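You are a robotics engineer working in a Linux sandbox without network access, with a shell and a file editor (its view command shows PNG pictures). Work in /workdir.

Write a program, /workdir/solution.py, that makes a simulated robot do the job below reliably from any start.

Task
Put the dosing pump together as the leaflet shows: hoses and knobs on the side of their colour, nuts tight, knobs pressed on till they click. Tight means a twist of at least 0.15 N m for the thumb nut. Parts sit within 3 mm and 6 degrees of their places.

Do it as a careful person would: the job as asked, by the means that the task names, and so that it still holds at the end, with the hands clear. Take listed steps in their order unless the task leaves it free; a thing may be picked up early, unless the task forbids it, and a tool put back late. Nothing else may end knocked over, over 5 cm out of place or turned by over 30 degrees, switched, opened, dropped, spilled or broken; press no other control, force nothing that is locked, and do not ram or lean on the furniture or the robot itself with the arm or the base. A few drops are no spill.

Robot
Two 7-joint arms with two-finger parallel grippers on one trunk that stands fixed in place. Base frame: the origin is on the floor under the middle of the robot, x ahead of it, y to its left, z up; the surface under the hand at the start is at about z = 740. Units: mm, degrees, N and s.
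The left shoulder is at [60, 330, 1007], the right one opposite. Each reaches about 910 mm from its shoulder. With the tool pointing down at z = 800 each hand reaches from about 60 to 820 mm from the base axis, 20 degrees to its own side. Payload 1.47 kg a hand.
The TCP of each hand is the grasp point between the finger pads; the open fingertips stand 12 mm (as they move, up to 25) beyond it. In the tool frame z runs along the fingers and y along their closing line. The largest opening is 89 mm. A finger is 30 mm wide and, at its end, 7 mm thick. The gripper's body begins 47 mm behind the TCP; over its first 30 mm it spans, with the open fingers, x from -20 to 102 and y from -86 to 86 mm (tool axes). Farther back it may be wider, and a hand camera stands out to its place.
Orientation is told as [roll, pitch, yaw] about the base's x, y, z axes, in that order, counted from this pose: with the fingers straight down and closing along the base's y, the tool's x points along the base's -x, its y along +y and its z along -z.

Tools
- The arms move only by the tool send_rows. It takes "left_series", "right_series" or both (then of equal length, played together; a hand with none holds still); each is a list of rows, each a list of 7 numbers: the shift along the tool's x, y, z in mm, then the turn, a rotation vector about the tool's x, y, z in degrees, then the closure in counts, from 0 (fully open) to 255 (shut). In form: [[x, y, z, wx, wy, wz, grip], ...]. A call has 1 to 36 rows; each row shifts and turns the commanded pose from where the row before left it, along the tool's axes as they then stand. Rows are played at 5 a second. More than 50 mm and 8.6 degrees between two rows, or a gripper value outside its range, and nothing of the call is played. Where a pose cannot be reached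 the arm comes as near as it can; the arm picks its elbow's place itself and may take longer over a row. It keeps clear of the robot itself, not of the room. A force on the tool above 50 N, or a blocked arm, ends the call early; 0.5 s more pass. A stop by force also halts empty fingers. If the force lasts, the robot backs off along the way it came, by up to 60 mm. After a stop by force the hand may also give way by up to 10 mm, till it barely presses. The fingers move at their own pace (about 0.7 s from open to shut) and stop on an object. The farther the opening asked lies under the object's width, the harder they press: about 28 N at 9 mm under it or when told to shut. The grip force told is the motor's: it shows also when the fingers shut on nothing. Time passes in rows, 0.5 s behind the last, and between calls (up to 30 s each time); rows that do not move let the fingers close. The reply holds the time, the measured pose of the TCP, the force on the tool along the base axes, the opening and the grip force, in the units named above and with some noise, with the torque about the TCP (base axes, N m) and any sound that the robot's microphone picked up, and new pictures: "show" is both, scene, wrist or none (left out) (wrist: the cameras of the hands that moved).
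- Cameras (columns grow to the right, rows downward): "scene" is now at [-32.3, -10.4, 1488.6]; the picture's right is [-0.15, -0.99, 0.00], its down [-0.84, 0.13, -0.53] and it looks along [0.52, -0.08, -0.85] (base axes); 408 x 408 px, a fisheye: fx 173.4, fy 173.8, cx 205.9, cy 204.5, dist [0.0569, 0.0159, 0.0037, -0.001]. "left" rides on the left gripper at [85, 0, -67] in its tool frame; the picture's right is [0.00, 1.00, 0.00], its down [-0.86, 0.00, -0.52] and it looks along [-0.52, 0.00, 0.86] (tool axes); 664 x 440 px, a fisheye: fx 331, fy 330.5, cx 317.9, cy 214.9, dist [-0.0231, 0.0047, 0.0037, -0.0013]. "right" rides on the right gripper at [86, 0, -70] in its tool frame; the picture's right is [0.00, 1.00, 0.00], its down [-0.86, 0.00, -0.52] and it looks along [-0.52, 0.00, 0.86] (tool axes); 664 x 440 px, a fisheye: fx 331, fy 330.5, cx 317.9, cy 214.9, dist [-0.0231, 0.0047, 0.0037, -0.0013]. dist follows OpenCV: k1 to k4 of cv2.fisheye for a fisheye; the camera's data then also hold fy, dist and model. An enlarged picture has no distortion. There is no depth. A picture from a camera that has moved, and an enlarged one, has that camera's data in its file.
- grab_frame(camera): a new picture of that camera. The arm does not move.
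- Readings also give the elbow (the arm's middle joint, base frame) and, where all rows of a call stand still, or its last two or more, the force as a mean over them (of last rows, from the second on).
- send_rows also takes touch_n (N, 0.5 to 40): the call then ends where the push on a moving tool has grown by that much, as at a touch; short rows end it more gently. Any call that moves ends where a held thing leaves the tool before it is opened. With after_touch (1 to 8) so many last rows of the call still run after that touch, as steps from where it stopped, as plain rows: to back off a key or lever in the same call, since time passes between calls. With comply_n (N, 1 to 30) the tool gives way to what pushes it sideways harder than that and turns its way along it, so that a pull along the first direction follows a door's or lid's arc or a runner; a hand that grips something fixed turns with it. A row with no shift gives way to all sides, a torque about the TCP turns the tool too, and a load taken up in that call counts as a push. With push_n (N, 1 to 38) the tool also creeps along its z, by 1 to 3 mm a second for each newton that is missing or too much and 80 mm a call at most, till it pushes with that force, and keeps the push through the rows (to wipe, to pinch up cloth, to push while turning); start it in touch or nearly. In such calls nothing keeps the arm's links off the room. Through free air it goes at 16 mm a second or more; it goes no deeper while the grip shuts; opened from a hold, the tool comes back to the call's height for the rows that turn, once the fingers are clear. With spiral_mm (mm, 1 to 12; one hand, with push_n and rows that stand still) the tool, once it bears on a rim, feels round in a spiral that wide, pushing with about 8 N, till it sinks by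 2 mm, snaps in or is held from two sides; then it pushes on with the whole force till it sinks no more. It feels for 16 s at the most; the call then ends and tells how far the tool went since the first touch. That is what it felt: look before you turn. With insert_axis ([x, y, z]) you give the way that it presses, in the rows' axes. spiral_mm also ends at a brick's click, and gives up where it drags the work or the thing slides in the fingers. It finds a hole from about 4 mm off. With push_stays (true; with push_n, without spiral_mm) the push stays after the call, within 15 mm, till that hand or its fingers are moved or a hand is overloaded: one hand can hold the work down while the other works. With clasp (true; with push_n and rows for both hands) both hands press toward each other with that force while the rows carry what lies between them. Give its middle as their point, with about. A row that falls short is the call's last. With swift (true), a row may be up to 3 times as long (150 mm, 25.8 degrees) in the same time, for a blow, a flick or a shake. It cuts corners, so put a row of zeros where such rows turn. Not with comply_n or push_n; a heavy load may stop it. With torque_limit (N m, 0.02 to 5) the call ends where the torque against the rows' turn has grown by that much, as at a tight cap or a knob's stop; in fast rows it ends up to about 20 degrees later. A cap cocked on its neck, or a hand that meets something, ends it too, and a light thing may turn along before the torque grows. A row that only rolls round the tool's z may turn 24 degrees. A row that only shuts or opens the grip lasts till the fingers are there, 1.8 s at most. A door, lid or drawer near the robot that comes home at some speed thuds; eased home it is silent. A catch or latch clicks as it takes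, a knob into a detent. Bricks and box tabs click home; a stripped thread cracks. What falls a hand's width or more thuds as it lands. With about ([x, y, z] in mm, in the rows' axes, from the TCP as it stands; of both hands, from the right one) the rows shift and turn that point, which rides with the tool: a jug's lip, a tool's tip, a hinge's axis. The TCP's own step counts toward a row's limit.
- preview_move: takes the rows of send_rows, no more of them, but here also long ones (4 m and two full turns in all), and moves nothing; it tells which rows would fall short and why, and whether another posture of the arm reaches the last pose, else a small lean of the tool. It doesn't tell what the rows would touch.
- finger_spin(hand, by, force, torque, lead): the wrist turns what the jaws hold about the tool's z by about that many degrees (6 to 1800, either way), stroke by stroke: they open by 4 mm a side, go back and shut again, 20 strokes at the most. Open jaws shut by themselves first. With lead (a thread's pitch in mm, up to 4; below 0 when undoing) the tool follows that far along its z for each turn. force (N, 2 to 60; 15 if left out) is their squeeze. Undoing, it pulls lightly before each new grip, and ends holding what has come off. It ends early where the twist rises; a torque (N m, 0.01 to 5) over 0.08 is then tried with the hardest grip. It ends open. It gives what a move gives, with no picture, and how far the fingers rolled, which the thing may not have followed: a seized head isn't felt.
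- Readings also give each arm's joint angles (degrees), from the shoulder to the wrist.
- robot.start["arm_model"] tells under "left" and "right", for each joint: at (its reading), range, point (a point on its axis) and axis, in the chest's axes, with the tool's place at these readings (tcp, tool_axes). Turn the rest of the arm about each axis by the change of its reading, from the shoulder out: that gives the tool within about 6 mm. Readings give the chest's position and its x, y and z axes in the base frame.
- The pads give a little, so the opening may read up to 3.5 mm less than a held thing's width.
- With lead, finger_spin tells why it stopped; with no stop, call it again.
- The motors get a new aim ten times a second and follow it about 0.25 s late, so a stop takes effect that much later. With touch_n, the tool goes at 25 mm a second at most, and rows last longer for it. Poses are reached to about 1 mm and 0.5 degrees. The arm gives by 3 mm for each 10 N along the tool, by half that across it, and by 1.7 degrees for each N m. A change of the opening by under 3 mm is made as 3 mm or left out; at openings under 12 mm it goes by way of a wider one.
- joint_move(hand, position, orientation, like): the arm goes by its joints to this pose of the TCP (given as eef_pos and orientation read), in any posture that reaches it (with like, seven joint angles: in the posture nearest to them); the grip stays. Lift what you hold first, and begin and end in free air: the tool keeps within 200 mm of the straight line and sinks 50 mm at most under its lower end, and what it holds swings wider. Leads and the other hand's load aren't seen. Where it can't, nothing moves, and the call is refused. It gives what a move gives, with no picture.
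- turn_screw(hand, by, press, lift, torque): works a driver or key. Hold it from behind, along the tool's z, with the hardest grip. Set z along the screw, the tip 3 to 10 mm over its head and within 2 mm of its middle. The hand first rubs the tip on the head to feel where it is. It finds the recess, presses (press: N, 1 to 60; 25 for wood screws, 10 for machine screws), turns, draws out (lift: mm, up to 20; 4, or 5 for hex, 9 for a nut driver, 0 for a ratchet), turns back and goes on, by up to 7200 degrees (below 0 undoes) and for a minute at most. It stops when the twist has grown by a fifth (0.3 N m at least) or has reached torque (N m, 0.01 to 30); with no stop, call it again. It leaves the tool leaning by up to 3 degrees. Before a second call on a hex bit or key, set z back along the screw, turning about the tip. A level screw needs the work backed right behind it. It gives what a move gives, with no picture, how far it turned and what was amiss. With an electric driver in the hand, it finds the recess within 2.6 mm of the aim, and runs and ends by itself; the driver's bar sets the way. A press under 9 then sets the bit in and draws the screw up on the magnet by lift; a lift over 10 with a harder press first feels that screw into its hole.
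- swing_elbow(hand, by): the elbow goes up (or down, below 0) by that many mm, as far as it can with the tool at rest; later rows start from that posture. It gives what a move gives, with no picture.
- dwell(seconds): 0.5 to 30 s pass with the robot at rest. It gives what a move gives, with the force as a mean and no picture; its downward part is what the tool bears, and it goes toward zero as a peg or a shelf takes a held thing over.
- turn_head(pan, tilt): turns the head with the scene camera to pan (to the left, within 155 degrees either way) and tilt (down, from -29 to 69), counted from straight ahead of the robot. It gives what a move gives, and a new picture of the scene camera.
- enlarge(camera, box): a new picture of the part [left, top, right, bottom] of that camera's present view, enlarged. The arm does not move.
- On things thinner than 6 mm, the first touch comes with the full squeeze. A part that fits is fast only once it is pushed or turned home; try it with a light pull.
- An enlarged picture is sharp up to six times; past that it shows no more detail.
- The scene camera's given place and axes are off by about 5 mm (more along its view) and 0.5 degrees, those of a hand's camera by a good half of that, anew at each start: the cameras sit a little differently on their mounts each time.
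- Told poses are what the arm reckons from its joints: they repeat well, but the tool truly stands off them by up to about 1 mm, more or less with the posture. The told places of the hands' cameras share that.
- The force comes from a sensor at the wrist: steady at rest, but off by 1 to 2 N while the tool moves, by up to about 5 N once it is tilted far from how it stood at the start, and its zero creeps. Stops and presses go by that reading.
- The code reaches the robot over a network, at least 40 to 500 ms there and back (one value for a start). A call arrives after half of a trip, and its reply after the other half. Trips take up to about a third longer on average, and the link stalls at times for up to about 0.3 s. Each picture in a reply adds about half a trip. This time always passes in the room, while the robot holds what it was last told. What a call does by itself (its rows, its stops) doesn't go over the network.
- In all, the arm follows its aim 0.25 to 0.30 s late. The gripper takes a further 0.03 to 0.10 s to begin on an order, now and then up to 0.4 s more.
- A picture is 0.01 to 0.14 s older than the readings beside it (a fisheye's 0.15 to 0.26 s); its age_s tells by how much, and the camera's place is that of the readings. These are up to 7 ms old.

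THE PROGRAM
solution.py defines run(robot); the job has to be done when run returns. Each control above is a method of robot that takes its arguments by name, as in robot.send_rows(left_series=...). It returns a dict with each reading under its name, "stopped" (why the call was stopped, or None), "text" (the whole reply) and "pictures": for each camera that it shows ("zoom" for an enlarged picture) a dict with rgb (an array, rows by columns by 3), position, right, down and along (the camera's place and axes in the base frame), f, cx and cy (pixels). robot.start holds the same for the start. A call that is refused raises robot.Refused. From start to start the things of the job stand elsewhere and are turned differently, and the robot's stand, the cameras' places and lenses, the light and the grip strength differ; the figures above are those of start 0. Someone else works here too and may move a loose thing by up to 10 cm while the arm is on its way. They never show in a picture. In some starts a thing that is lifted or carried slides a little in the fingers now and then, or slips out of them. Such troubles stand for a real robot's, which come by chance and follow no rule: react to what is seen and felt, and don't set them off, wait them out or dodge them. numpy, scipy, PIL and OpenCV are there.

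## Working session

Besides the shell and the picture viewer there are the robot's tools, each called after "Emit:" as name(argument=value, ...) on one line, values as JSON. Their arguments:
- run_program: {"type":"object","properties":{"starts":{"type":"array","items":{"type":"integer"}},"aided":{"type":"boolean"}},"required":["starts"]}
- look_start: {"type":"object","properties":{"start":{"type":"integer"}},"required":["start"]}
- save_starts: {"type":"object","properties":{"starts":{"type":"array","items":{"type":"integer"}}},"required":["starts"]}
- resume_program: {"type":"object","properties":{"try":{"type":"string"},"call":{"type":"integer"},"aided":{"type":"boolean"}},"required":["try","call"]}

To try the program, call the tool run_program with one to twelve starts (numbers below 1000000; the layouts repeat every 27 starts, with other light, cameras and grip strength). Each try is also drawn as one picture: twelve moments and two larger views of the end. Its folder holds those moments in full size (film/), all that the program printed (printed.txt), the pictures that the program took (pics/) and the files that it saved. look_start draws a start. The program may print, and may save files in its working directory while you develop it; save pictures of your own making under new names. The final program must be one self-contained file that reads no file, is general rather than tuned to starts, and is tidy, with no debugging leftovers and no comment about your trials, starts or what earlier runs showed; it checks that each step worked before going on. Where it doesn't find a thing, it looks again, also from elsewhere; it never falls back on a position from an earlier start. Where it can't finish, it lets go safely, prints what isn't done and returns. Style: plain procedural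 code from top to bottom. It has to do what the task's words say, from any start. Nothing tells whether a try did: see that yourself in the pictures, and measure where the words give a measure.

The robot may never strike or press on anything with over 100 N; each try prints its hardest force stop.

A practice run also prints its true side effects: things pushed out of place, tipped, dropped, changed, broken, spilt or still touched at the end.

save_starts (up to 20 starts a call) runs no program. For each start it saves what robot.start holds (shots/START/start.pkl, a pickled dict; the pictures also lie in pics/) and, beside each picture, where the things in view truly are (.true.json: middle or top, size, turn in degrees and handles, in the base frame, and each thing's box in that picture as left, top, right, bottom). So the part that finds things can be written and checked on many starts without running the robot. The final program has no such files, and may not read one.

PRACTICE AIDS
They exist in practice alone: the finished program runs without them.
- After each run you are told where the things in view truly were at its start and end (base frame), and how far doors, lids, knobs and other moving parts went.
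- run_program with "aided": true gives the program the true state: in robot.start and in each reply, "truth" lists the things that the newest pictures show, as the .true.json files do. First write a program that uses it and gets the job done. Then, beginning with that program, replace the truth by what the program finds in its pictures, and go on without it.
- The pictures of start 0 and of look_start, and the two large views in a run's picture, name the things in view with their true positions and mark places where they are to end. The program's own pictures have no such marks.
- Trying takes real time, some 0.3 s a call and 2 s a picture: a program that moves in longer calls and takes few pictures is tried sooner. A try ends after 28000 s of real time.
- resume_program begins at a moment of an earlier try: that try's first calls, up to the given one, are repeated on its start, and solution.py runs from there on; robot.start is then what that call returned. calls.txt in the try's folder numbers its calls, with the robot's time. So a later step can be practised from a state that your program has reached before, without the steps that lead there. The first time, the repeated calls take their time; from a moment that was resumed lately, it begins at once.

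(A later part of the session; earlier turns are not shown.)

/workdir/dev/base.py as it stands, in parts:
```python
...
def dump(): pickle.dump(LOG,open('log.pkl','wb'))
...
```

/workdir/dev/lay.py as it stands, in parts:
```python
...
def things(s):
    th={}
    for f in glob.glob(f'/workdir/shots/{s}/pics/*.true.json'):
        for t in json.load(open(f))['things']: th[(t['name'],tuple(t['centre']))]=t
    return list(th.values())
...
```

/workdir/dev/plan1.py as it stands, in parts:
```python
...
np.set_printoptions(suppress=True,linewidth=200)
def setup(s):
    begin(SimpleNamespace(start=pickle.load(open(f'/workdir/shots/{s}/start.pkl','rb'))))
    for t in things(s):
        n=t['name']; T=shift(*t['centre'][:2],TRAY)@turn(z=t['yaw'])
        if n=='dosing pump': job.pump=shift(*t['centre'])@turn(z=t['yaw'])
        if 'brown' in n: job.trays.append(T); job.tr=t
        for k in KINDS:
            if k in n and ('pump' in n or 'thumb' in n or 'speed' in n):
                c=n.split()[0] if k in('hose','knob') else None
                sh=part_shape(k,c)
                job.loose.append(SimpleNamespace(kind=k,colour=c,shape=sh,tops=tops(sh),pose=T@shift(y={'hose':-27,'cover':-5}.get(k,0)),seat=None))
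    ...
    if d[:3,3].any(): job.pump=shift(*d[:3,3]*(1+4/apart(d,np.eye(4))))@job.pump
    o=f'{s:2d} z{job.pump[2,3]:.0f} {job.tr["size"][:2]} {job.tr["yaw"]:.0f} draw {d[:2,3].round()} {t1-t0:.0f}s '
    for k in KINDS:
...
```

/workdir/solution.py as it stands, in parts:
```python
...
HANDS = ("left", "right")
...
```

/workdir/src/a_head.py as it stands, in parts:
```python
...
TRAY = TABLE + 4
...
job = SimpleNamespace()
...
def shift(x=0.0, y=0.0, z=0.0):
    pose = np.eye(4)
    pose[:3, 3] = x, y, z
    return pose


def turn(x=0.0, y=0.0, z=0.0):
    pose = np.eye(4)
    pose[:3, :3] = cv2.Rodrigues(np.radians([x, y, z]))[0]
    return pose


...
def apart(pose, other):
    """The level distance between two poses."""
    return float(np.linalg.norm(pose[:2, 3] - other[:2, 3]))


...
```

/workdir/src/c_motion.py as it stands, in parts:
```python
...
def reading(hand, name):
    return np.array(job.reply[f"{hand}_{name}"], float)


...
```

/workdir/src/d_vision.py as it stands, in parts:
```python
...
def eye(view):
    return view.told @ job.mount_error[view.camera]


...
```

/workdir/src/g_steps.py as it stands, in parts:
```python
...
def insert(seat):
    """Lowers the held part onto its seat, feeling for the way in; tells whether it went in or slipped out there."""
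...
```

```bash
cd /workdir; python3 - <<'E'
import sys; sys.path.insert(0,'dev')
from lay import things
from collections import Counter
c=Counter()
for s in range(30):
    for t in things(s): c[t['name']]+=1
    print(s,[(t['name'],t['centre'],t['yaw']) for t in things(s) if 'tray' in t['name']]) if s<12 else 0
print(c)
E
```

```text
0 [('brown rinse aid tray', [580.0, -225.0, 746.0], -90.0)]
1 []
2 [('brown detergent tray', [637.0, 196.0, 746.0], -85.0)]
3 [('brown rinse aid tray', [580.0, -325.0, 746.0], -90.0)]
4 [('brown detergent tray', [580.0, 245.0, 746.0], -90.0)]
5 [('brown rinse aid tray', [580.0, -275.0, 746.0], -90.0)]
6 [('brown detergent tray', [581.0, 203.0, 746.0], -89.0)]
7 []
8 []
9 [('brown rinse aid tray', [680.0, -375.0, 746.0], -90.0)]
10 [('brown rinse aid tray', [630.0, -375.0, 746.0], -90.0)]
11 [('brown detergent tray', [579.0, 244.0, 746.0], -80.0)]
Counter({'pump roller': 120, 'pump rotor': 60, 'pump cover': 60, 'thumb nut': 60, 'dosing pump': 30, 'yellow pump hose': 30, 'blue pump hose': 30, 'yellow speed knob': 30, 'blue speed knob': 30, 'brown detergent tray': 15, 'brown rinse aid tray': 11, 'spray rose': 1, 'new cartridge': 1})
```

```bash
cd /workdir; python3 - <<'E'
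p='dev/plan1.py'; s=open(p).read()
s=s.replace("        if 'brown' in n: job.trays.append(T); job.tr=t\n","        if 'cover' in n: job.trays.append(shift(*t['centre'][:2],TRAY)@turn(z=t['yaw'])@shift(55*(1 if t['centre'][1]>0 else -1),-55))\n        if 'brown' in n: job.tr=T\n")
s=s.replace('''{job.tr["size"][:2]} {job.tr["yaw"]:.0f}''','''{min(apart(job.tr,t) for t in job.trays):.0f}''')
open(p,'w').write(s)
E
sed -i 's/^def setup(s):/job.tr=np.eye(4)\ndef setup(s):/' dev/plan1.py
export OMP_NUM_THREADS=1; (python3 dev/plan1.py 0 > /tmp/p0 2>&1 & python3 dev/plan1.py 1 > /tmp/p1 2>&1; wait); sort -n /tmp/p0 /tmp/p1
```

```text
 0 z792 0 draw [0. 0.] 0s rot:l1,r0 rol:l1,l2,r0,r2 hos:l1,r1 cov:l0,r0 nut:l0,r0 kno:l0,r0  1s
 1 z792 676 draw [0. 0.] 0s rot:l1,r1 rol:l0,l2,r1,r2 hos:l1,r1 cov:l1,r0 nut:l0,r0 kno:l0,r0  1s
 2 z792 1 draw [0. 0.] 0s rot:l0,r1 rol:l0,l2,r2,r1 hos:l1,r1 cov:l1,r0 nut:l0,r0 kno:l1,r0  1s
 3 z792 0 draw [0. 0.] 0s rot:r1,r1 rol:l0,l0,r0,r0 hos:l3,r1 cov:l1,r1 nut:l0,r0 kno:l3t10,r0  1s
 4 z792 0 draw [0. 0.] 0s rot:r0,r1 rol:l0,l0,r0,r0 hos:l1,r1 cov:l1,r1 nut:l0,r0 kno:l0,r0  1s
 5 z792 0 draw [0. 0.] 0s rot:l1,r1 rol:l0,l2,r2,r0 hos:l1,r1 cov:l1,r0 nut:l0,r0 kno:l0,r0  1s
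 6 z792 0 draw [0. 0.] 0s rot:r1,r1 rol:r2,l0,r0,r0 hos:l1,r1 cov:l0,r0 nut:l0,r0 kno:l0,r0  1s
 7 z792 152 draw [-30.   0.] 0s rot:l1,r1 rol:l0,l2,r1,r1 hos:l9t16,r1 cov:l1,r2 nut:l0,r0 kno:l5t20,r1  1s
 8 z792 113 draw [-70.  26.] 2s rot:r2,r1 rol:r5,l3,r1,r1 hos:l2,r1 cov:l2t8,r1 nut:l2,r0 kno:l0,r0  1s
 9 z792 0 draw [0. 0.] 0s rot:l0,r1 rol:l0,l2,r1,r1 hos:l1,r1 cov:l0,r0 nut:l0,r0 kno:l0,r0  1s
10 z792 0 draw [0. 0.] 0s rot:r1,r1 rol:l0,l2,r2,r0 hos:l4,r1 cov:l0,r1 nut:l0,r0 kno:l0,r0  1s
11 z792 0 draw [0. 0.] 0s rot:r0,r1 rol:l2,l1,r0,r0 hos:l2,r1 cov:l0,r1 nut:l0,r0 kno:l0,r0  1s
12 z792 0 draw [-120.    0.] 2s rot:l2,r1 rol:l2,l2,r1,r0 hos:l5t8,r3 cov:l3t8,r4t8 nut:l1,r0 kno:l0,r0  1s
13 z792 0 draw [0. 0.] 0s rot:r0,r1 rol:l0,l2,r0,r2 hos:l2,r1 cov:l0,r1 nut:l0,r0 kno:l0,r0  1s
14 z792 0 draw [0. 0.] 0s rot:l0,r1 rol:l0,l2,r2,r0 hos:l1,r1 cov:l1,r0 nut:l0,r0 kno:l0,r0  1s
15 z792 0 draw [0. 0.] 0s rot:l2,r1 rol:l2,l2,r0,r2 hos:l1,r5t16 cov:l2,r0 nut:l1,r0 kno:l3t10,r3t10  1s
16 z792 0 draw [0. 0.] 0s rot:l1,r1 rol:l0,l2,r0,r1 hos:l1,r1 cov:l0,r1 nut:l0,r0 kno:l0,r0  1s
17 z792 0 draw [0. 0.] 0s rot:r0,r1 rol:l2,l1,r1,r0 hos:l1,r1 cov:l1,r0 nut:l0,r0 kno:l2,r0  1s
18 z792 0 draw [-56.  21.] 1s rot:l3,r1 rol:l2,l3,r2,r0 hos:l1,r1 cov:l2t8,r0 nut:l2,r0 kno:l0,r0  1s
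19 z792 0 draw [0. 0.] 0s rot:r0,r1 rol:r2,l2,r0,r0 hos:r5t8,r1 cov:l1,r1 nut:l1,r0 kno:l3t10,r0  1s
20 z792 0 draw [0. 0.] 0s rot:r1,r1 rol:r1,l0,r1,r1 hos:l1,r1 cov:l0,r0 nut:l0,r0 kno:l0,r0  1s
21 z792 1 draw [0. 0.] 0s rot:l1,l0 rol:l0,l0,r2,r2 hos:l1,r1 cov:l0,r1 nut:l0,r0 kno:l0,r0  1s
22 z792 0 draw [0. 0.] 0s rot:l1,r1 rol:l0,l1,r1,r0 hos:l1,r3 cov:l1,r1 nut:l0,r0 kno:l0,r2  1s
23 z792 1 draw [0. 0.] 0s rot:l1,r2 rol:l0,l2,r1,r1 hos:l1,r2 cov:l0,r0 nut:l0,r0 kno:l0,r0  1s
24 z792 0 draw [0. 0.] 0s rot:l1,r1 rol:l0,l1,r0,r2 hos:l1,r1 cov:l1,r0 nut:l0,r0 kno:l0,r0  1s
25 z792 100 draw [-85. -31.] 1s rot:l1,r1 rol:l2,l0,r0,r2 hos:l3,r8t8E cov:l5t8,r3t8 nut:l0,r0 kno:l0,r0  1s
26 z792 0 draw [0. 0.] 0s rot:r1,r1 rol:r1,l1,r0,r1 hos:l1,r1 cov:l0,r0 nut:l0,r0 kno:l0,r0  1s
```

View /workdir/runs/008_start12/film.png

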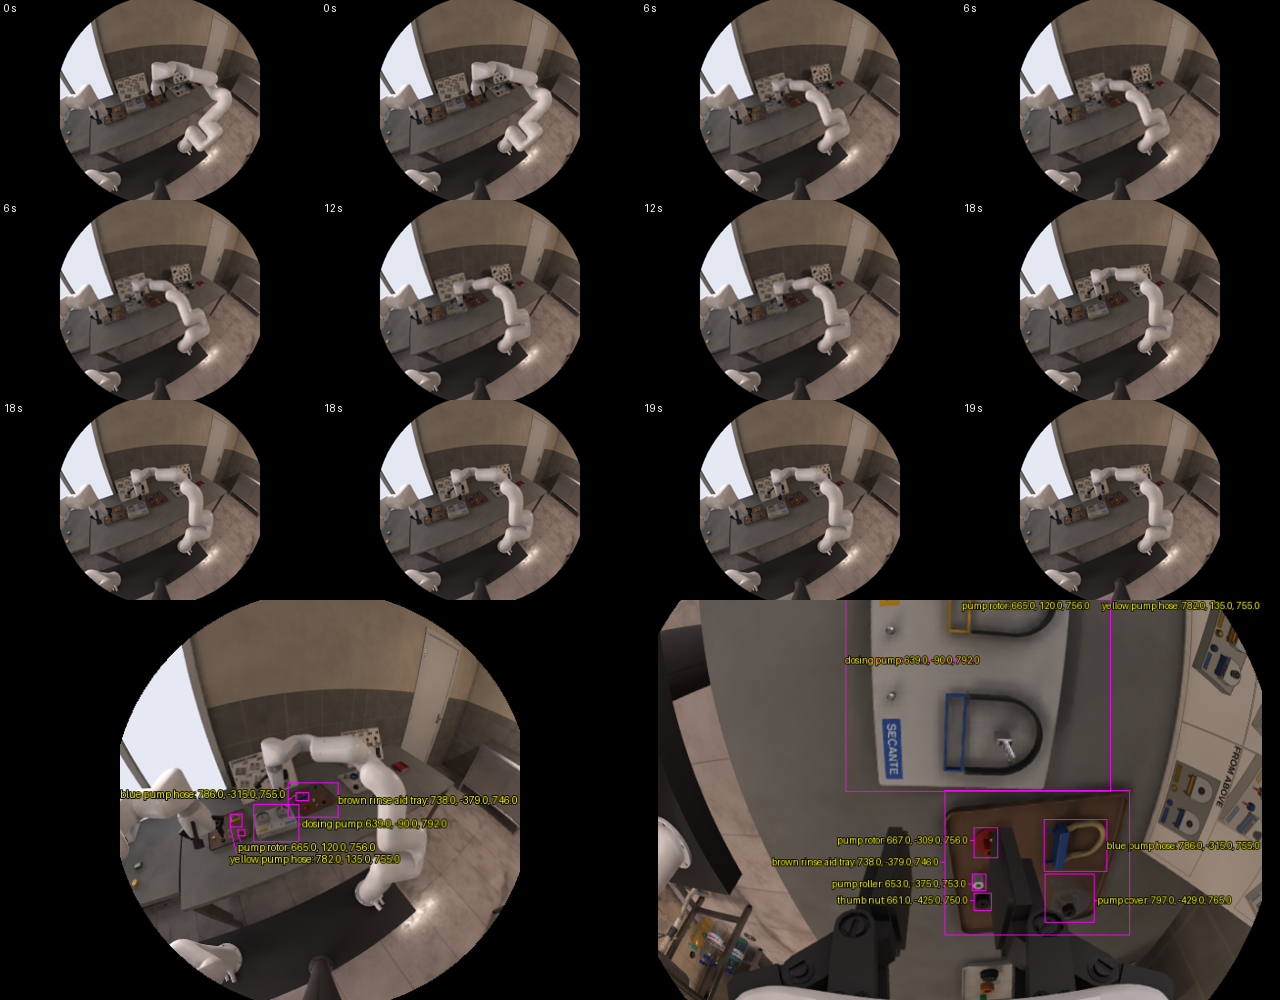

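```bash
cd /workdir; cat > dev/hooks.py <<'E'


# ---- dev hooks
import pickle, os, sys, traceback
def note(*a):
    with open('log.txt','a') as f: print(f"[{job.reply['clock']:.0f}|{_calls[0]}]",*[(round(float(x),2) if isinstance(x,(float,np.floating)) else x) for x in a],file=f)
np.set_printoptions(suppress=True,linewidth=200)
_calls=[0]; _last={}
def _dump(o):
    with open('views.pkl','ab') as f: pickle.dump(o,f)
_enlarge=enlarge
def enlarge(camera,frame):
    v=_enlarge(camera,frame); v.id=_calls[0]
    jpg=cv2.imencode('.jpg',v.lens['rgb'][...,::-1],[cv2.IMWRITE_JPEG_QUALITY,97,cv2.IMWRITE_JPEG_SAMPLING_FACTOR,cv2.IMWRITE_JPEG_SAMPLING_FACTOR_444])[1].tobytes()
    _dump(dict(t='view',id=v.id,camera=camera,lens={k:x for k,x in v.lens.items() if k!='rgb'},jpg=jpg,balance=job.balance[camera],err=job.mount_error[camera],
               tool=getattr(v,'tool',None),clock=job.reply['clock'],truth=_last.get('truth'),pump=getattr(job,'pump',None),
               opening=float(reading(camera,'opening')) if camera in HANDS else 0,
               held=(job.held.part.kind,job.held.part.colour,job.held.pose) if job.held else None,
               fitted=[(p.kind,p.colour,p.seat) for p in job.fitted],loose=[(p.kind,p.colour,p.pose) for p in job.loose]))
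    return v
_fit=fit
def fit(view,shape,guess,spread,reach=3.0,frame=np.eye(4)):
    pose,share=_fit(view,shape,guess,spread,reach,frame)
    fr=sys._getframe(1)
    while fr.f_code.co_name.startswith('<'): fr=fr.f_back
    p=fr.f_locals.get('part') or getattr(fr.f_locals.get('held'),'part',None)
    _dump(dict(t='fit',id=view.id,by=fr.f_code.co_name,kind=p.kind if p else 'pump',colour=p.colour if p else None,shape=shape,hiders=view.hiders,guess=guess,spread=spread,reach=reach,frame=frame,pose=pose,share=share))
    return pose,share
def extra():
    std=('clock','left_','right_','chest','head pan','right joints','left joints')
    return [l for l in job.reply['text'].split('\n') if not l.startswith(std)]
_call=call
def call(tool,**a):
    _calls[0]+=1
    try: r=_call(tool,**a)
    except job.robot.Refused as e: note('   REFUSED',tool,e); raise
    _last['truth']=r.get('truth')
    if 'left_eef_pos' in r and tool not in('enlarge','grab_frame'):
        e=[l[:150] for l in extra() if 'picture' not in l and '.png' not in l]
        if e: note('   >',tool,e)
    return r
E
cat > build.sh <<'E'
#!/bin/sh
cd /workdir; cat src/[a-y]_*.py dev/hooks.py "$@" > solution.py; python3 -c "import ast;ast.parse(open('solution.py').read())"; python3 -m pyflakes solution.py 2>/dev/null | head; wc -l solution.py
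E
chmod +x build.sh; ./build.sh; tail -c 300 src/c_motion.py; tail -c 200 src/d_vision.py
```

```text
1229 solution.py
d):
    """Gets the other arm out of the way, and this one up."""
    park("left" if hand == "right" else "right")
    job.parked[hand] = False
    rise(hand)


def set_fingers(hand, opening):
    job.closure[hand] = int(np.clip(round((88.8 - opening) / 0.3484), 0, 255))
    send(hand, [[0] * 6])


 tolerance = max(1.2, 0.35 * view.lens["f"] / np.linalg.norm(guess[:3, 3] - view.told[:3, 3]))
    return pose_at(values), float(np.mean(np.abs(misses(view, matches, pose_at(values))) < tolerance))
```

Emit:
run_program(starts=[54,66,69,79], aided=true)

```text
start 54: the program crashed; ended at 193 s after 115 calls; force stops 0; side effects: none; picture: runs/014_start54/film.png
truly, at the start (base frame, mm): dosing pump middle [592.0, 54.0, 792.0], turned -157.0 degrees; pump rotor middle [527.0, 258.0, 756.0], turned -84.0 degrees; pump roller middle [500.0, 321.0, 753.0], turned -84.0 degrees; pump roller middle [550.0, 326.0, 753.0], turned -84.0 degrees; yellow pump hose middle [642.0, 285.0, 755.0], turned -84.0 degrees; pump cover middle [633.0, 399.0, 765.0], turned -84.0 degrees; pump rotor middle [515.0, -150.0, 756.0], turned -90.0 degrees; pump roller middle [495.0, -215.0, 753.0], turned -90.0 degrees; pump roller middle [545.0, -215.0, 753.0], turned -90.0 degrees; blue pump hose middle [632.0, -165.0, 755.0], turned -90.0 degrees; pump cover middle [635.0, -280.0, 765.0], turned -90.0 degrees; thumb nut middle [500.0, 371.0, 750.0], turned -84.0 degrees; yellow speed knob middle [530.0, 424.0, 753.0], turned -84.0 degrees; thumb nut middle [500.0, -265.0, 750.0], turned -90.0 degrees; blue speed knob middle [535.0, -315.0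, 753.0], turned -90.0 degrees; brown rinse aid tray middle [580.0, -225.0, 746.0], turned -90.0 degrees
truly, at the end (base frame, mm): dosing pump middle [592.0, 54.0, 792.0], turned -157.0 degrees; pump rotor middle [659.0, 49.0, 804.0], turned 21.0 degrees; pump roller middle [500.0, 321.0, 753.0], turned -84.0 degrees; pump roller middle [672.0, 54.0, 804.0], turned -61.0 degrees; yellow pump hose middle [642.0, 285.0, 755.0], turned -84.0 degrees; pump cover middle [633.0, 399.0, 765.0], turned -84.0 degrees; pump rotor middle [548.0, 4.0, 804.0], turned -157.0 degrees; pump roller middle [495.0, -215.0, 753.0], turned -90.0 degrees; pump roller middle [545.0, -215.0, 753.0], turned -90.0 degrees; blue pump hose middle [632.0, -165.0, 755.0], turned -90.0 degrees; pump cover middle [635.0, -280.0, 765.0], turned -90.0 degrees; thumb nut middle [500.0, 371.0, 750.0], turned -84.0 degrees; yellow speed knob middle [530.0, 424.0, 753.0], turned -84.0 degrees; thumb nut middle [500.0, -265.0, 750.0], turned -90.0 degrees; blue speed knob middle [535.0, -315.0, 753.0], turned -90.0 degrees; pump leaflet middle [867.0, 70.0, 873.0], turned -90.0 degrees
Traceback (most recent call last):
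  File "solution.py", line 1178, in run
    install_all(kind)
    ~~~~~~~~~~~^^^^^^
  File "solution.py", line 1145, in install_all
    install(move)
    ~~~~~~~^^^^^^
  File "solution.py", line 1133, in install
    job.loose.remove(part)
    ~~~~~~~~~~~~~~~~^^^^^^
ValueError: The truth value of an array with more than one element is ambiguous. Use a.any() or a.all()

start 66: the program crashed; ended at 146 s after 83 calls; force stops 0; side effects: none; picture: runs/014_start66/film.png
truly, at the start (base frame, mm): dosing pump middle [733.0, -89.0, 792.0], turned -92.0 degrees; pump rotor middle [665.0, 120.0, 756.0], turned -90.0 degrees; pump roller middle [645.0, 185.0, 753.0], turned -90.0 degrees; pump roller middle [695.0, 185.0, 753.0], turned -90.0 degrees; yellow pump hose middle [782.0, 135.0, 755.0], turned -90.0 degrees; pump cover middle [785.0, 250.0, 765.0], turned -90.0 degrees; pump rotor middle [667.0, -309.0, 756.0], turned -86.0 degrees; pump roller middle [652.0, -376.0, 753.0], turned -86.0 degrees; pump roller middle [702.0, -372.0, 753.0], turned -86.0 degrees; blue pump hose middle [785.0, -315.0, 755.0], turned -86.0 degrees; pump cover middle [797.0, -430.0, 765.0], turned -86.0 degrees; thumb nut middle [650.0, 235.0, 750.0], turned -90.0 degrees; yellow speed knob middle [685.0, 285.0, 753.0], turned -90.0 degrees; thumb nut middle [661.0, -425.0, 750.0], turned -86.0 degrees; blue speed knob middle [700.0, -472.0, 753.0], turned -86.0 degrees; brown rinse aid tray middle [738.0, -379.0, 746.0], turned -86.0 degrees
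truly, at the end (base frame, mm): dosing pump middle [616.0, -91.0, 792.0], turned -93.0 degrees; pump rotor middle [665.0, 120.0, 756.0], turned -90.0 degrees; pump roller middle [645.0, 185.0, 753.0], turned -90.0 degrees; pump roller middle [695.0, 185.0, 753.0], turned -90.0 degrees; yellow pump hose middle [782.0, 135.0, 755.0], turned -90.0 degrees; pump cover middle [785.0, 250.0, 765.0], turned -90.0 degrees; pump rotor middle [643.0, -152.0, 804.0], turned -93.0 degrees; pump roller middle [652.0, -376.0, 753.0], turned -86.0 degrees; pump roller middle [702.0, -372.0, 753.0], turned -86.0 degrees; blue pump hose middle [785.0, -315.0, 755.0], turned -86.0 degrees; pump cover middle [797.0, -430.0, 765.0], turned -86.0 degrees; thumb nut middle [650.0, 235.0, 750.0], turned -90.0 degrees; yellow speed knob middle [685.0, 285.0, 753.0], turned -90.0 degrees; thumb nut middle [661.0, -425.0, 750.0], turned -86.0 degrees; blue speed knob middle [700.0, -472.0, 753.0], turned -86.0 degrees; brown rinse aid tray middle [738.0, -379.0, 746.0], turned -86.0 degrees
Traceback (most recent call last):
  File "solution.py", line 1178, in run
    install_all(kind)
    ~~~~~~~~~~~^^^^^^
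  File "solution.py", line 1145, in install_all
    install(move)
    ~~~~~~~^^^^^^
  File "solution.py", line 1133, in install
    job.loose.remove(part)
    ~~~~~~~~~~~~~~~~^^^^^^
ValueError: The truth value of an array with more than one element is ambiguous. Use a.any() or a.all()

start 69: the program crashed; ended at 209 s after 116 calls; force stops 0; side effects: none; picture: runs/014_start69/film.png
truly, at the start (base frame, mm): dosing pump middle [652.0, 12.0, 792.0], turned 29.0 degrees; pump rotor middle [565.0, 220.0, 756.0], turned -90.0 degrees; pump roller middle [545.0, 285.0, 753.0], turned -90.0 degrees; pump roller middle [595.0, 285.0, 753.0], turned -90.0 degrees; yellow pump hose middle [682.0, 235.0, 755.0], turned -90.0 degrees; pump cover middle [685.0, 350.0, 765.0], turned -90.0 degrees; pump rotor middle [562.0, -216.0, 756.0], turned -87.0 degrees; pump roller middle [545.0, -282.0, 753.0], turned -87.0 degrees; pump roller middle [595.0, -280.0, 753.0], turned -87.0 degrees; blue pump hose middle [680.0, -226.0, 755.0], turned -87.0 degrees; pump cover middle [687.0, -341.0, 765.0], turned -87.0 degrees; thumb nut middle [550.0, 335.0, 750.0], turned -90.0 degrees; yellow speed knob middle [585.0, 385.0, 753.0], turned -90.0 degrees; thumb nut middle [552.0, -332.0, 750.0], turned -87.0 degrees; blue speed knob middle [589.0, -380.0, 753.0], turned -87.0 degrees; brown rinse aid tray middle [630.0, -288.0, 746.0], turned -87.0 degrees
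truly, at the end (base frame, mm): dosing pump middle [651.0, 12.0, 792.0], turned 29.0 degrees; pump rotor middle [689.0, 68.0, 804.0], turned 29.0 degrees; pump roller middle [545.0, 285.0, 753.0], turned -90.0 degrees; pump roller middle [677.0, 61.0, 804.0], turned 118.0 degrees; yellow pump hose middle [682.0, 235.0, 755.0], turned -90.0 degrees; pump cover middle [685.0, 350.0, 765.0], turned -90.0 degrees; pump rotor middle [584.0, 8.0, 804.0], turned -150.0 degrees; pump roller middle [545.0, -282.0, 753.0], turned -87.0 degrees; pump roller middle [595.0, -280.0, 753.0], turned -87.0 degrees; blue pump hose middle [680.0, -226.0, 755.0], turned -87.0 degrees; pump cover middle [687.0, -341.0, 765.0], turned -87.0 degrees; thumb nut middle [550.0, 335.0, 750.0], turned -90.0 degrees; yellow speed knob middle [585.0, 385.0, 753.0], turned -90.0 degrees; thumb nut middle [552.0, -332.0, 750.0], turned -87.0 degrees; blue speed knob middle [589.0, -380.0, 753.0], turned -87.0 degrees; pump leaflet middle [936.0, 39.0, 873.0], turned -91.0 degrees
Traceback (most recent call last):
  File "solution.py", line 1178, in run
    install_all(kind)
    ~~~~~~~~~~~^^^^^^
  File "solution.py", line 1145, in install_all
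    install(move)
    ~~~~~~~^^^^^^
  File "solution.py", line 1133, in install
    job.loose.remove(part)
    ~~~~~~~~~~~~~~~~^^^^^^
ValueError: The truth value of an array with more than one element is ambiguous. Use a.any() or a.all()

start 79: the program crashed; ended at 135 s after 83 calls; force stops 0; side effects: none; picture: runs/014_start79/film.png
truly, at the start (base frame, mm): dosing pump middle [669.0, 69.0, 792.0], turned 31.0 degrees; pump rotor middle [665.0, 270.0, 756.0], turned -90.0 degrees; pump roller middle [645.0, 335.0, 753.0], turned -90.0 degrees; pump roller middle [695.0, 335.0, 753.0], turned -90.0 degrees; yellow pump hose middle [782.0, 285.0, 755.0], turned -90.0 degrees; pump cover middle [785.0, 400.0, 765.0], turned -90.0 degrees; pump rotor middle [670.0, -155.0, 756.0], turned -93.0 degrees; pump roller middle [646.0, -219.0, 753.0], turned -93.0 degrees; pump roller middle [696.0, -222.0, 753.0], turned -93.0 degrees; blue pump hose middle [786.0, -177.0, 755.0], turned -93.0 degrees; pump cover middle [782.0, -292.0, 765.0], turned -93.0 degrees; thumb nut middle [650.0, 385.0, 750.0], turned -90.0 degrees; yellow speed knob middle [685.0, 435.0, 753.0], turned -90.0 degrees; thumb nut middle [648.0, -269.0, 750.0], turned -93.0 degrees; blue speed knob middle [680.0, -321.0, 753.0], turned -93.0 degrees
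truly, at the end (base frame, mm): dosing pump middle [583.0, 35.0, 792.0], turned 30.0 degrees; pump rotor middle [665.0, 270.0, 756.0], turned -90.0 degrees; pump roller middle [645.0, 335.0, 753.0], turned -90.0 degrees; yellow pump hose middle [782.0, 285.0, 755.0], turned -90.0 degrees; pump cover middle [785.0, 400.0, 765.0], turned -90.0 degrees; pump rotor middle [517.0, 30.0, 804.0], turned -150.0 degrees; pump roller middle [646.0, -219.0, 753.0], turned -93.0 degrees; pump roller middle [696.0, -222.0, 753.0], turned -93.0 degrees; blue pump hose middle [786.0, -177.0, 755.0], turned -93.0 degrees; pump cover middle [782.0, -292.0, 765.0], turned -93.0 degrees; thumb nut middle [648.0, -269.0, 750.0], turned -93.0 degrees; blue speed knob middle [680.0, -321.0, 753.0], turned -93.0 degrees; brown rinse aid tray middle [731.0, -234.0, 746.0], turned -93.0 degrees; brown detergent tray middle [730.0, 345.0, 746.0], turned -90.0 degrees
Traceback (most recent call last):
  File "solution.py", line 1178, in run
    install_all(kind)
    ~~~~~~~~~~~^^^^^^
  File "solution.py", line 1145, in install_all
    install(move)
    ~~~~~~~^^^^^^
  File "solution.py", line 1133, in install
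    job.loose.remove(part)
    ~~~~~~~~~~~~~~~~^^^^^^
ValueError: The truth value of an array with more than one element is ambiguous. Use a.any() or a.all()
```

```bash
cd /workdir; sed -i 's/    job.loose.remove(part)/    job.loose = [other for other in job.loose if other is not part]/' src/g_steps.py; ./build.sh; cut -c1-260 runs/014_start54/log.txt; grep -v found runs/014_start66/log.txt | cut -c1-260
```

```text
1229 solution.py
[15|7] spot pump 0.72 0.93 [593.6  55.1 796.8]
[35|19] calib left [-3.39  2.04  4.26 -0.08  0.12 -0.02  2.43  0.78  0.04 -0.   -0.04 -0.03] 16.7
[46|27] spot pump 0.74 0.9 [594.6  57.7 793.4]
[66|39] calib right [-4.16 -0.42  0.28 -0.27  0.12  0.24  3.58  1.71 -0.   -0.05  0.   -0.37] 25.02
[70|43] found cover None [ 629. -279.  744.] -90 [1.29, 1.3]
[70|43] found cover None [627. 397. 744.] -80 [1.29]
[70|43] found hose yellow [614. 282. 744.] -84 [1.01]
[70|43] found hose blue [ 606. -163.  744.] -90 [1.0]
[70|43] found rotor None [ 516. -150.  744.] 90 [1.04, 1.07]
[70|43] found rotor None [527. 258. 744.] 90 [1.04]
[70|43] found knob yellow [527. 421. 744.] 0 [1.0]
[70|43] found knob blue [ 533. -313.  744.] 0 [1.0]
[70|43] found nut None [500. 370. 744.] 0 [0.99, 0.99]
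[70|43] found nut None [ 501. -264.  744.] 0 [0.99]
[70|43] found roller None [498. 319. 744.] 0 [1.0, 1.0, 1.0, 1.0]
[70|43] found roller None [548. 324. 744.] 0 [1.0, 1.0, 1.0]
[70|43] found roller None [ 494. -214.  744.] 0 [1.0, 1.0]
[70|43] found roller None [ 543. -214.  744.] 0 [1.0]
[70|43] == install rotor blue right [ 516. -150.  744.] 180 [0. 0. 0.] 32 0.48
[81|46] loose rotor 5 [-0.24 -1.25  0.  ] 0.0 0.92
[85|49] loose rotor 1.5 [-0.19 -0.03  0.  ] -0.1 0.92
[90|51] grip 18.2 27.8 [-0.1  0.4 -0.3] [ 0.1 -0.2  0.5]
[97|56] held rotor ([-0.7, 0.6, 0.5], [0.2, -0.0], 0.74) ([-2.2, 0.6, 3.4], [-3.5, 0.0], 0.56) ([-1.7, 0.0, 8.9], [2.7, -0.0], 0.16) ([2.7, 0.6, -5.0], [-3.4, -0.0], 0.53)
[97|57] pump [ 0.07 -0.3   0.41] [ 0.04  0.   -0.03] 0.76
[99|58] lined [-0.28  0.09 56.09]
[106|59]    > send_rows ["stopped in row 32 (right hand): the force on the tool changed by as much as was asked; the commanded pose now lies on the row's line, as far along as "]
[106|59] down [-0.52  0.29 -0.51] [-0.4  0.   0.6]
[113|65] pump [-0.02  0.17 -0.5 ] [0.01 0.04 0.01] 0.76
[113|66] seated rotor 0 ([1.2, -0.2, -2.5], [-0.0, 0.6, -0.1], 0.8) ([0.8, -0.2, -1.5], [-0.1, 2.2, -1.3], 0.81) ([-0.3, -0.2, 2.7], [0.3, 0.4, 0.9], 0.51)
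[113|66] == install rotor yellow left [527. 258. 744.] 0 [0. 0. 0.] 32 0.89
[122|71] loose rotor 5 [-0.8   0.87  0.  ] 5.7 0.94
[125|74] loose rotor 1.5 [ 0.11 -0.19  0.  ] -0.0 0.89
[130|76] grip 18.2 27.4 [0.3 0.  0.2] [-0.5 -0.3  0. ]
[139|81] held rotor ([-0.8, -0.7, 0.7], [-0.3, -0.0], 0.69) ([-2.8, -0.7, 3.9], [-3.1, -0.0], 0.51) ([-5.0, -0.6, 12.0], [-4.4, -0.0], 0.2) ([2.1, -0.6, -3.9], [-3.3, -0.0], 0.51)
[139|82] pump [0.42 1.05 0.12] [ 0.04 -0.02  0.14] 0.79
[141|83] lined [ 0.08 -0.16 56.17]
[148|84]    > send_rows ["stopped in row 32 (left hand): the force on the tool changed by as much as was asked; the commanded pose now lies on the row's line, as far along as t"]
[148|84] down [-0.59 -0.2   0.77] [0.7 0.3 0.8]
[155|90] pump [ 0.15  0.18 -0.05] [-0.02 -0.07 -0.07] 0.81
[155|91] seated rotor 0 ([1.7, 0.5, -1.8], [0.0, 0.5, 0.1], 0.74) ([1.4, 0.5, -1.0], [-0.0, 2.6, -1.3], 0.76) ([1.0, 0.5, 0.4], [-0.1, 1.9, -0.1], 0.57)
[155|91] == install roller yellow left [548. 324. 744.] 180 [0. 0. 0.] 29 1.05
[160|95] loose roller 5 [-1.47 -0.63  0.  ] 0.0 0.98
[164|98] loose roller 1.5 [-0.05 -0.41  0.  ] 0.0 0.99
[168|100] grip 14.9 27.7 [ 0.3 -0.2  0.5] [-0.2 -1.   0.5]
[177|105] held roller ([-0.3, -0.6, 0.1], [0.5, -0.0], 0.72) ([-0.6, -0.6, 5.0], [-2.3, -0.0], 0.26) ([-2.0, -0.6, 5.8], [4.9, -0.0], 0.31) ([2.6, -0.6, -5.3], [5.3, -0.0], 0.53)
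[177|106] pump [-0.11 -0.22 -0.24] [-0.01 -0.02  0.03] 0.8
[179|107] lined [ 0.16 -0.29 44.03]
[186|108]    > send_rows ["stopped in row 26 (left hand): the force on the tool changed by as much as was asked; the commanded pose now lies on the row's line, as far along as t"]
[186|108] down [-0.62 -0.07  0.03] [0.5 0.3 0.6]
[192|114] pump [0.13 0.26 0.46] [-0.02 -0.07 -0.06] 0.8
[192|115] seated roller 0 ([-0.8, 0.7, -0.1], [0.0, -0.3, -0.0], 0.95) ([-0.8, 0.7, 4.7], [0.0, 0.0, -0.0], 0.41) ([-1.1, 0.7, 8.9], [0.1, 0.2, -0.0], 0.42)
[16|7] spot pump 0.84 0.97 [731.7 -90.6 794.9]
[36|19] calib left [-1.87 -0.77  2.82  0.28  0.17 -0.1  -1.2   0.4   0.03  0.05 -0.07  0.16] 8.99
[46|27] spot pump 0.75 0.93 [733.7 -90.9 792.2]
[67|39] calib right [ 0.96 -0.79  0.67  0.24 -0.04 -0.05 -2.22 -0.43  0.01 -0.03 -0.01  0.14] 15.07
[84|46] pump [ 0.18 -0.03  0.36] [ 0.03  0.05 -0.01] 0.93
[87|49] pump [-0.12 -0.21 -0.26] [ 0.02  0.05 -0.03] 0.92
[108|59] spot pump 0.68 0.93 [616.4 -90.6 791.9]
[108|59] drawn [-120.    0.    0.] [616. -91. 792.] -93
[108|59] == install rotor blue right [ 668. -310.  744.] 180 [0. 0. 0.] 32 1.27
[113|62] loose rotor 5 [-0.3  -0.03  0.  ] 4.6 0.95
[117|65] loose rotor 1.5 [ 0.26 -0.15  0.  ] -0.2 0.95
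[122|67] grip 17.8 27.6 [-0.1 -0.2 -0.1] [-0.6 -0.3  0. ]
[128|72] held rotor ([0.1, -0.1, 0.4], [0.0, 0.0], 0.93) ([-3.1, -0.2, 5.4], [-0.2, 0.0], 0.59) ([-2.6, 0.1, 8.6], [0.9, 0.0], 0.21) ([3.4, -0.2, -4.8], [-3.4, 0.0], 0.51)
[128|73] pump [ 0.16 -0.41  0.33] [ 0.07  0.02 -0.02] 0.78
[131|74] lined [ 0.6   0.43 55.97]
[136|75]    > send_rows ["stopped in row 23 (right hand): the force on the tool changed by as much as was asked; the commanded pose now lies on the row's line, as far along as "]
[136|75] down [ 0.12  0.2  18.97] [-0.6 -0.2  0. ]
[139|76]    > send_rows ['the right tool went since the first touch: [-0.2, -0.1, -18.8]', 'stopped in row 5 (right hand): it sank and bears again, or is held from two sides; the commanded pose is now the measured one']
[139|76] spiral [ 0.32 -0.05 -0.13] [-0.2 -0.8  0.6]
[146|82] pump [ 0.08  0.08 -0.25] [0.03 0.03 0.02] 0.79
[146|83] seated rotor 0 ([-0.2, 0.6, -0.3], [-0.0, -0.2, 0.5], 0.81) ([1.0, 0.6, -1.5], [0.1, 2.1, 0.0], 0.81) ([-0.6, 0.3, 5.8], [-0.1, 1.0, 2.0], 0.27)
```

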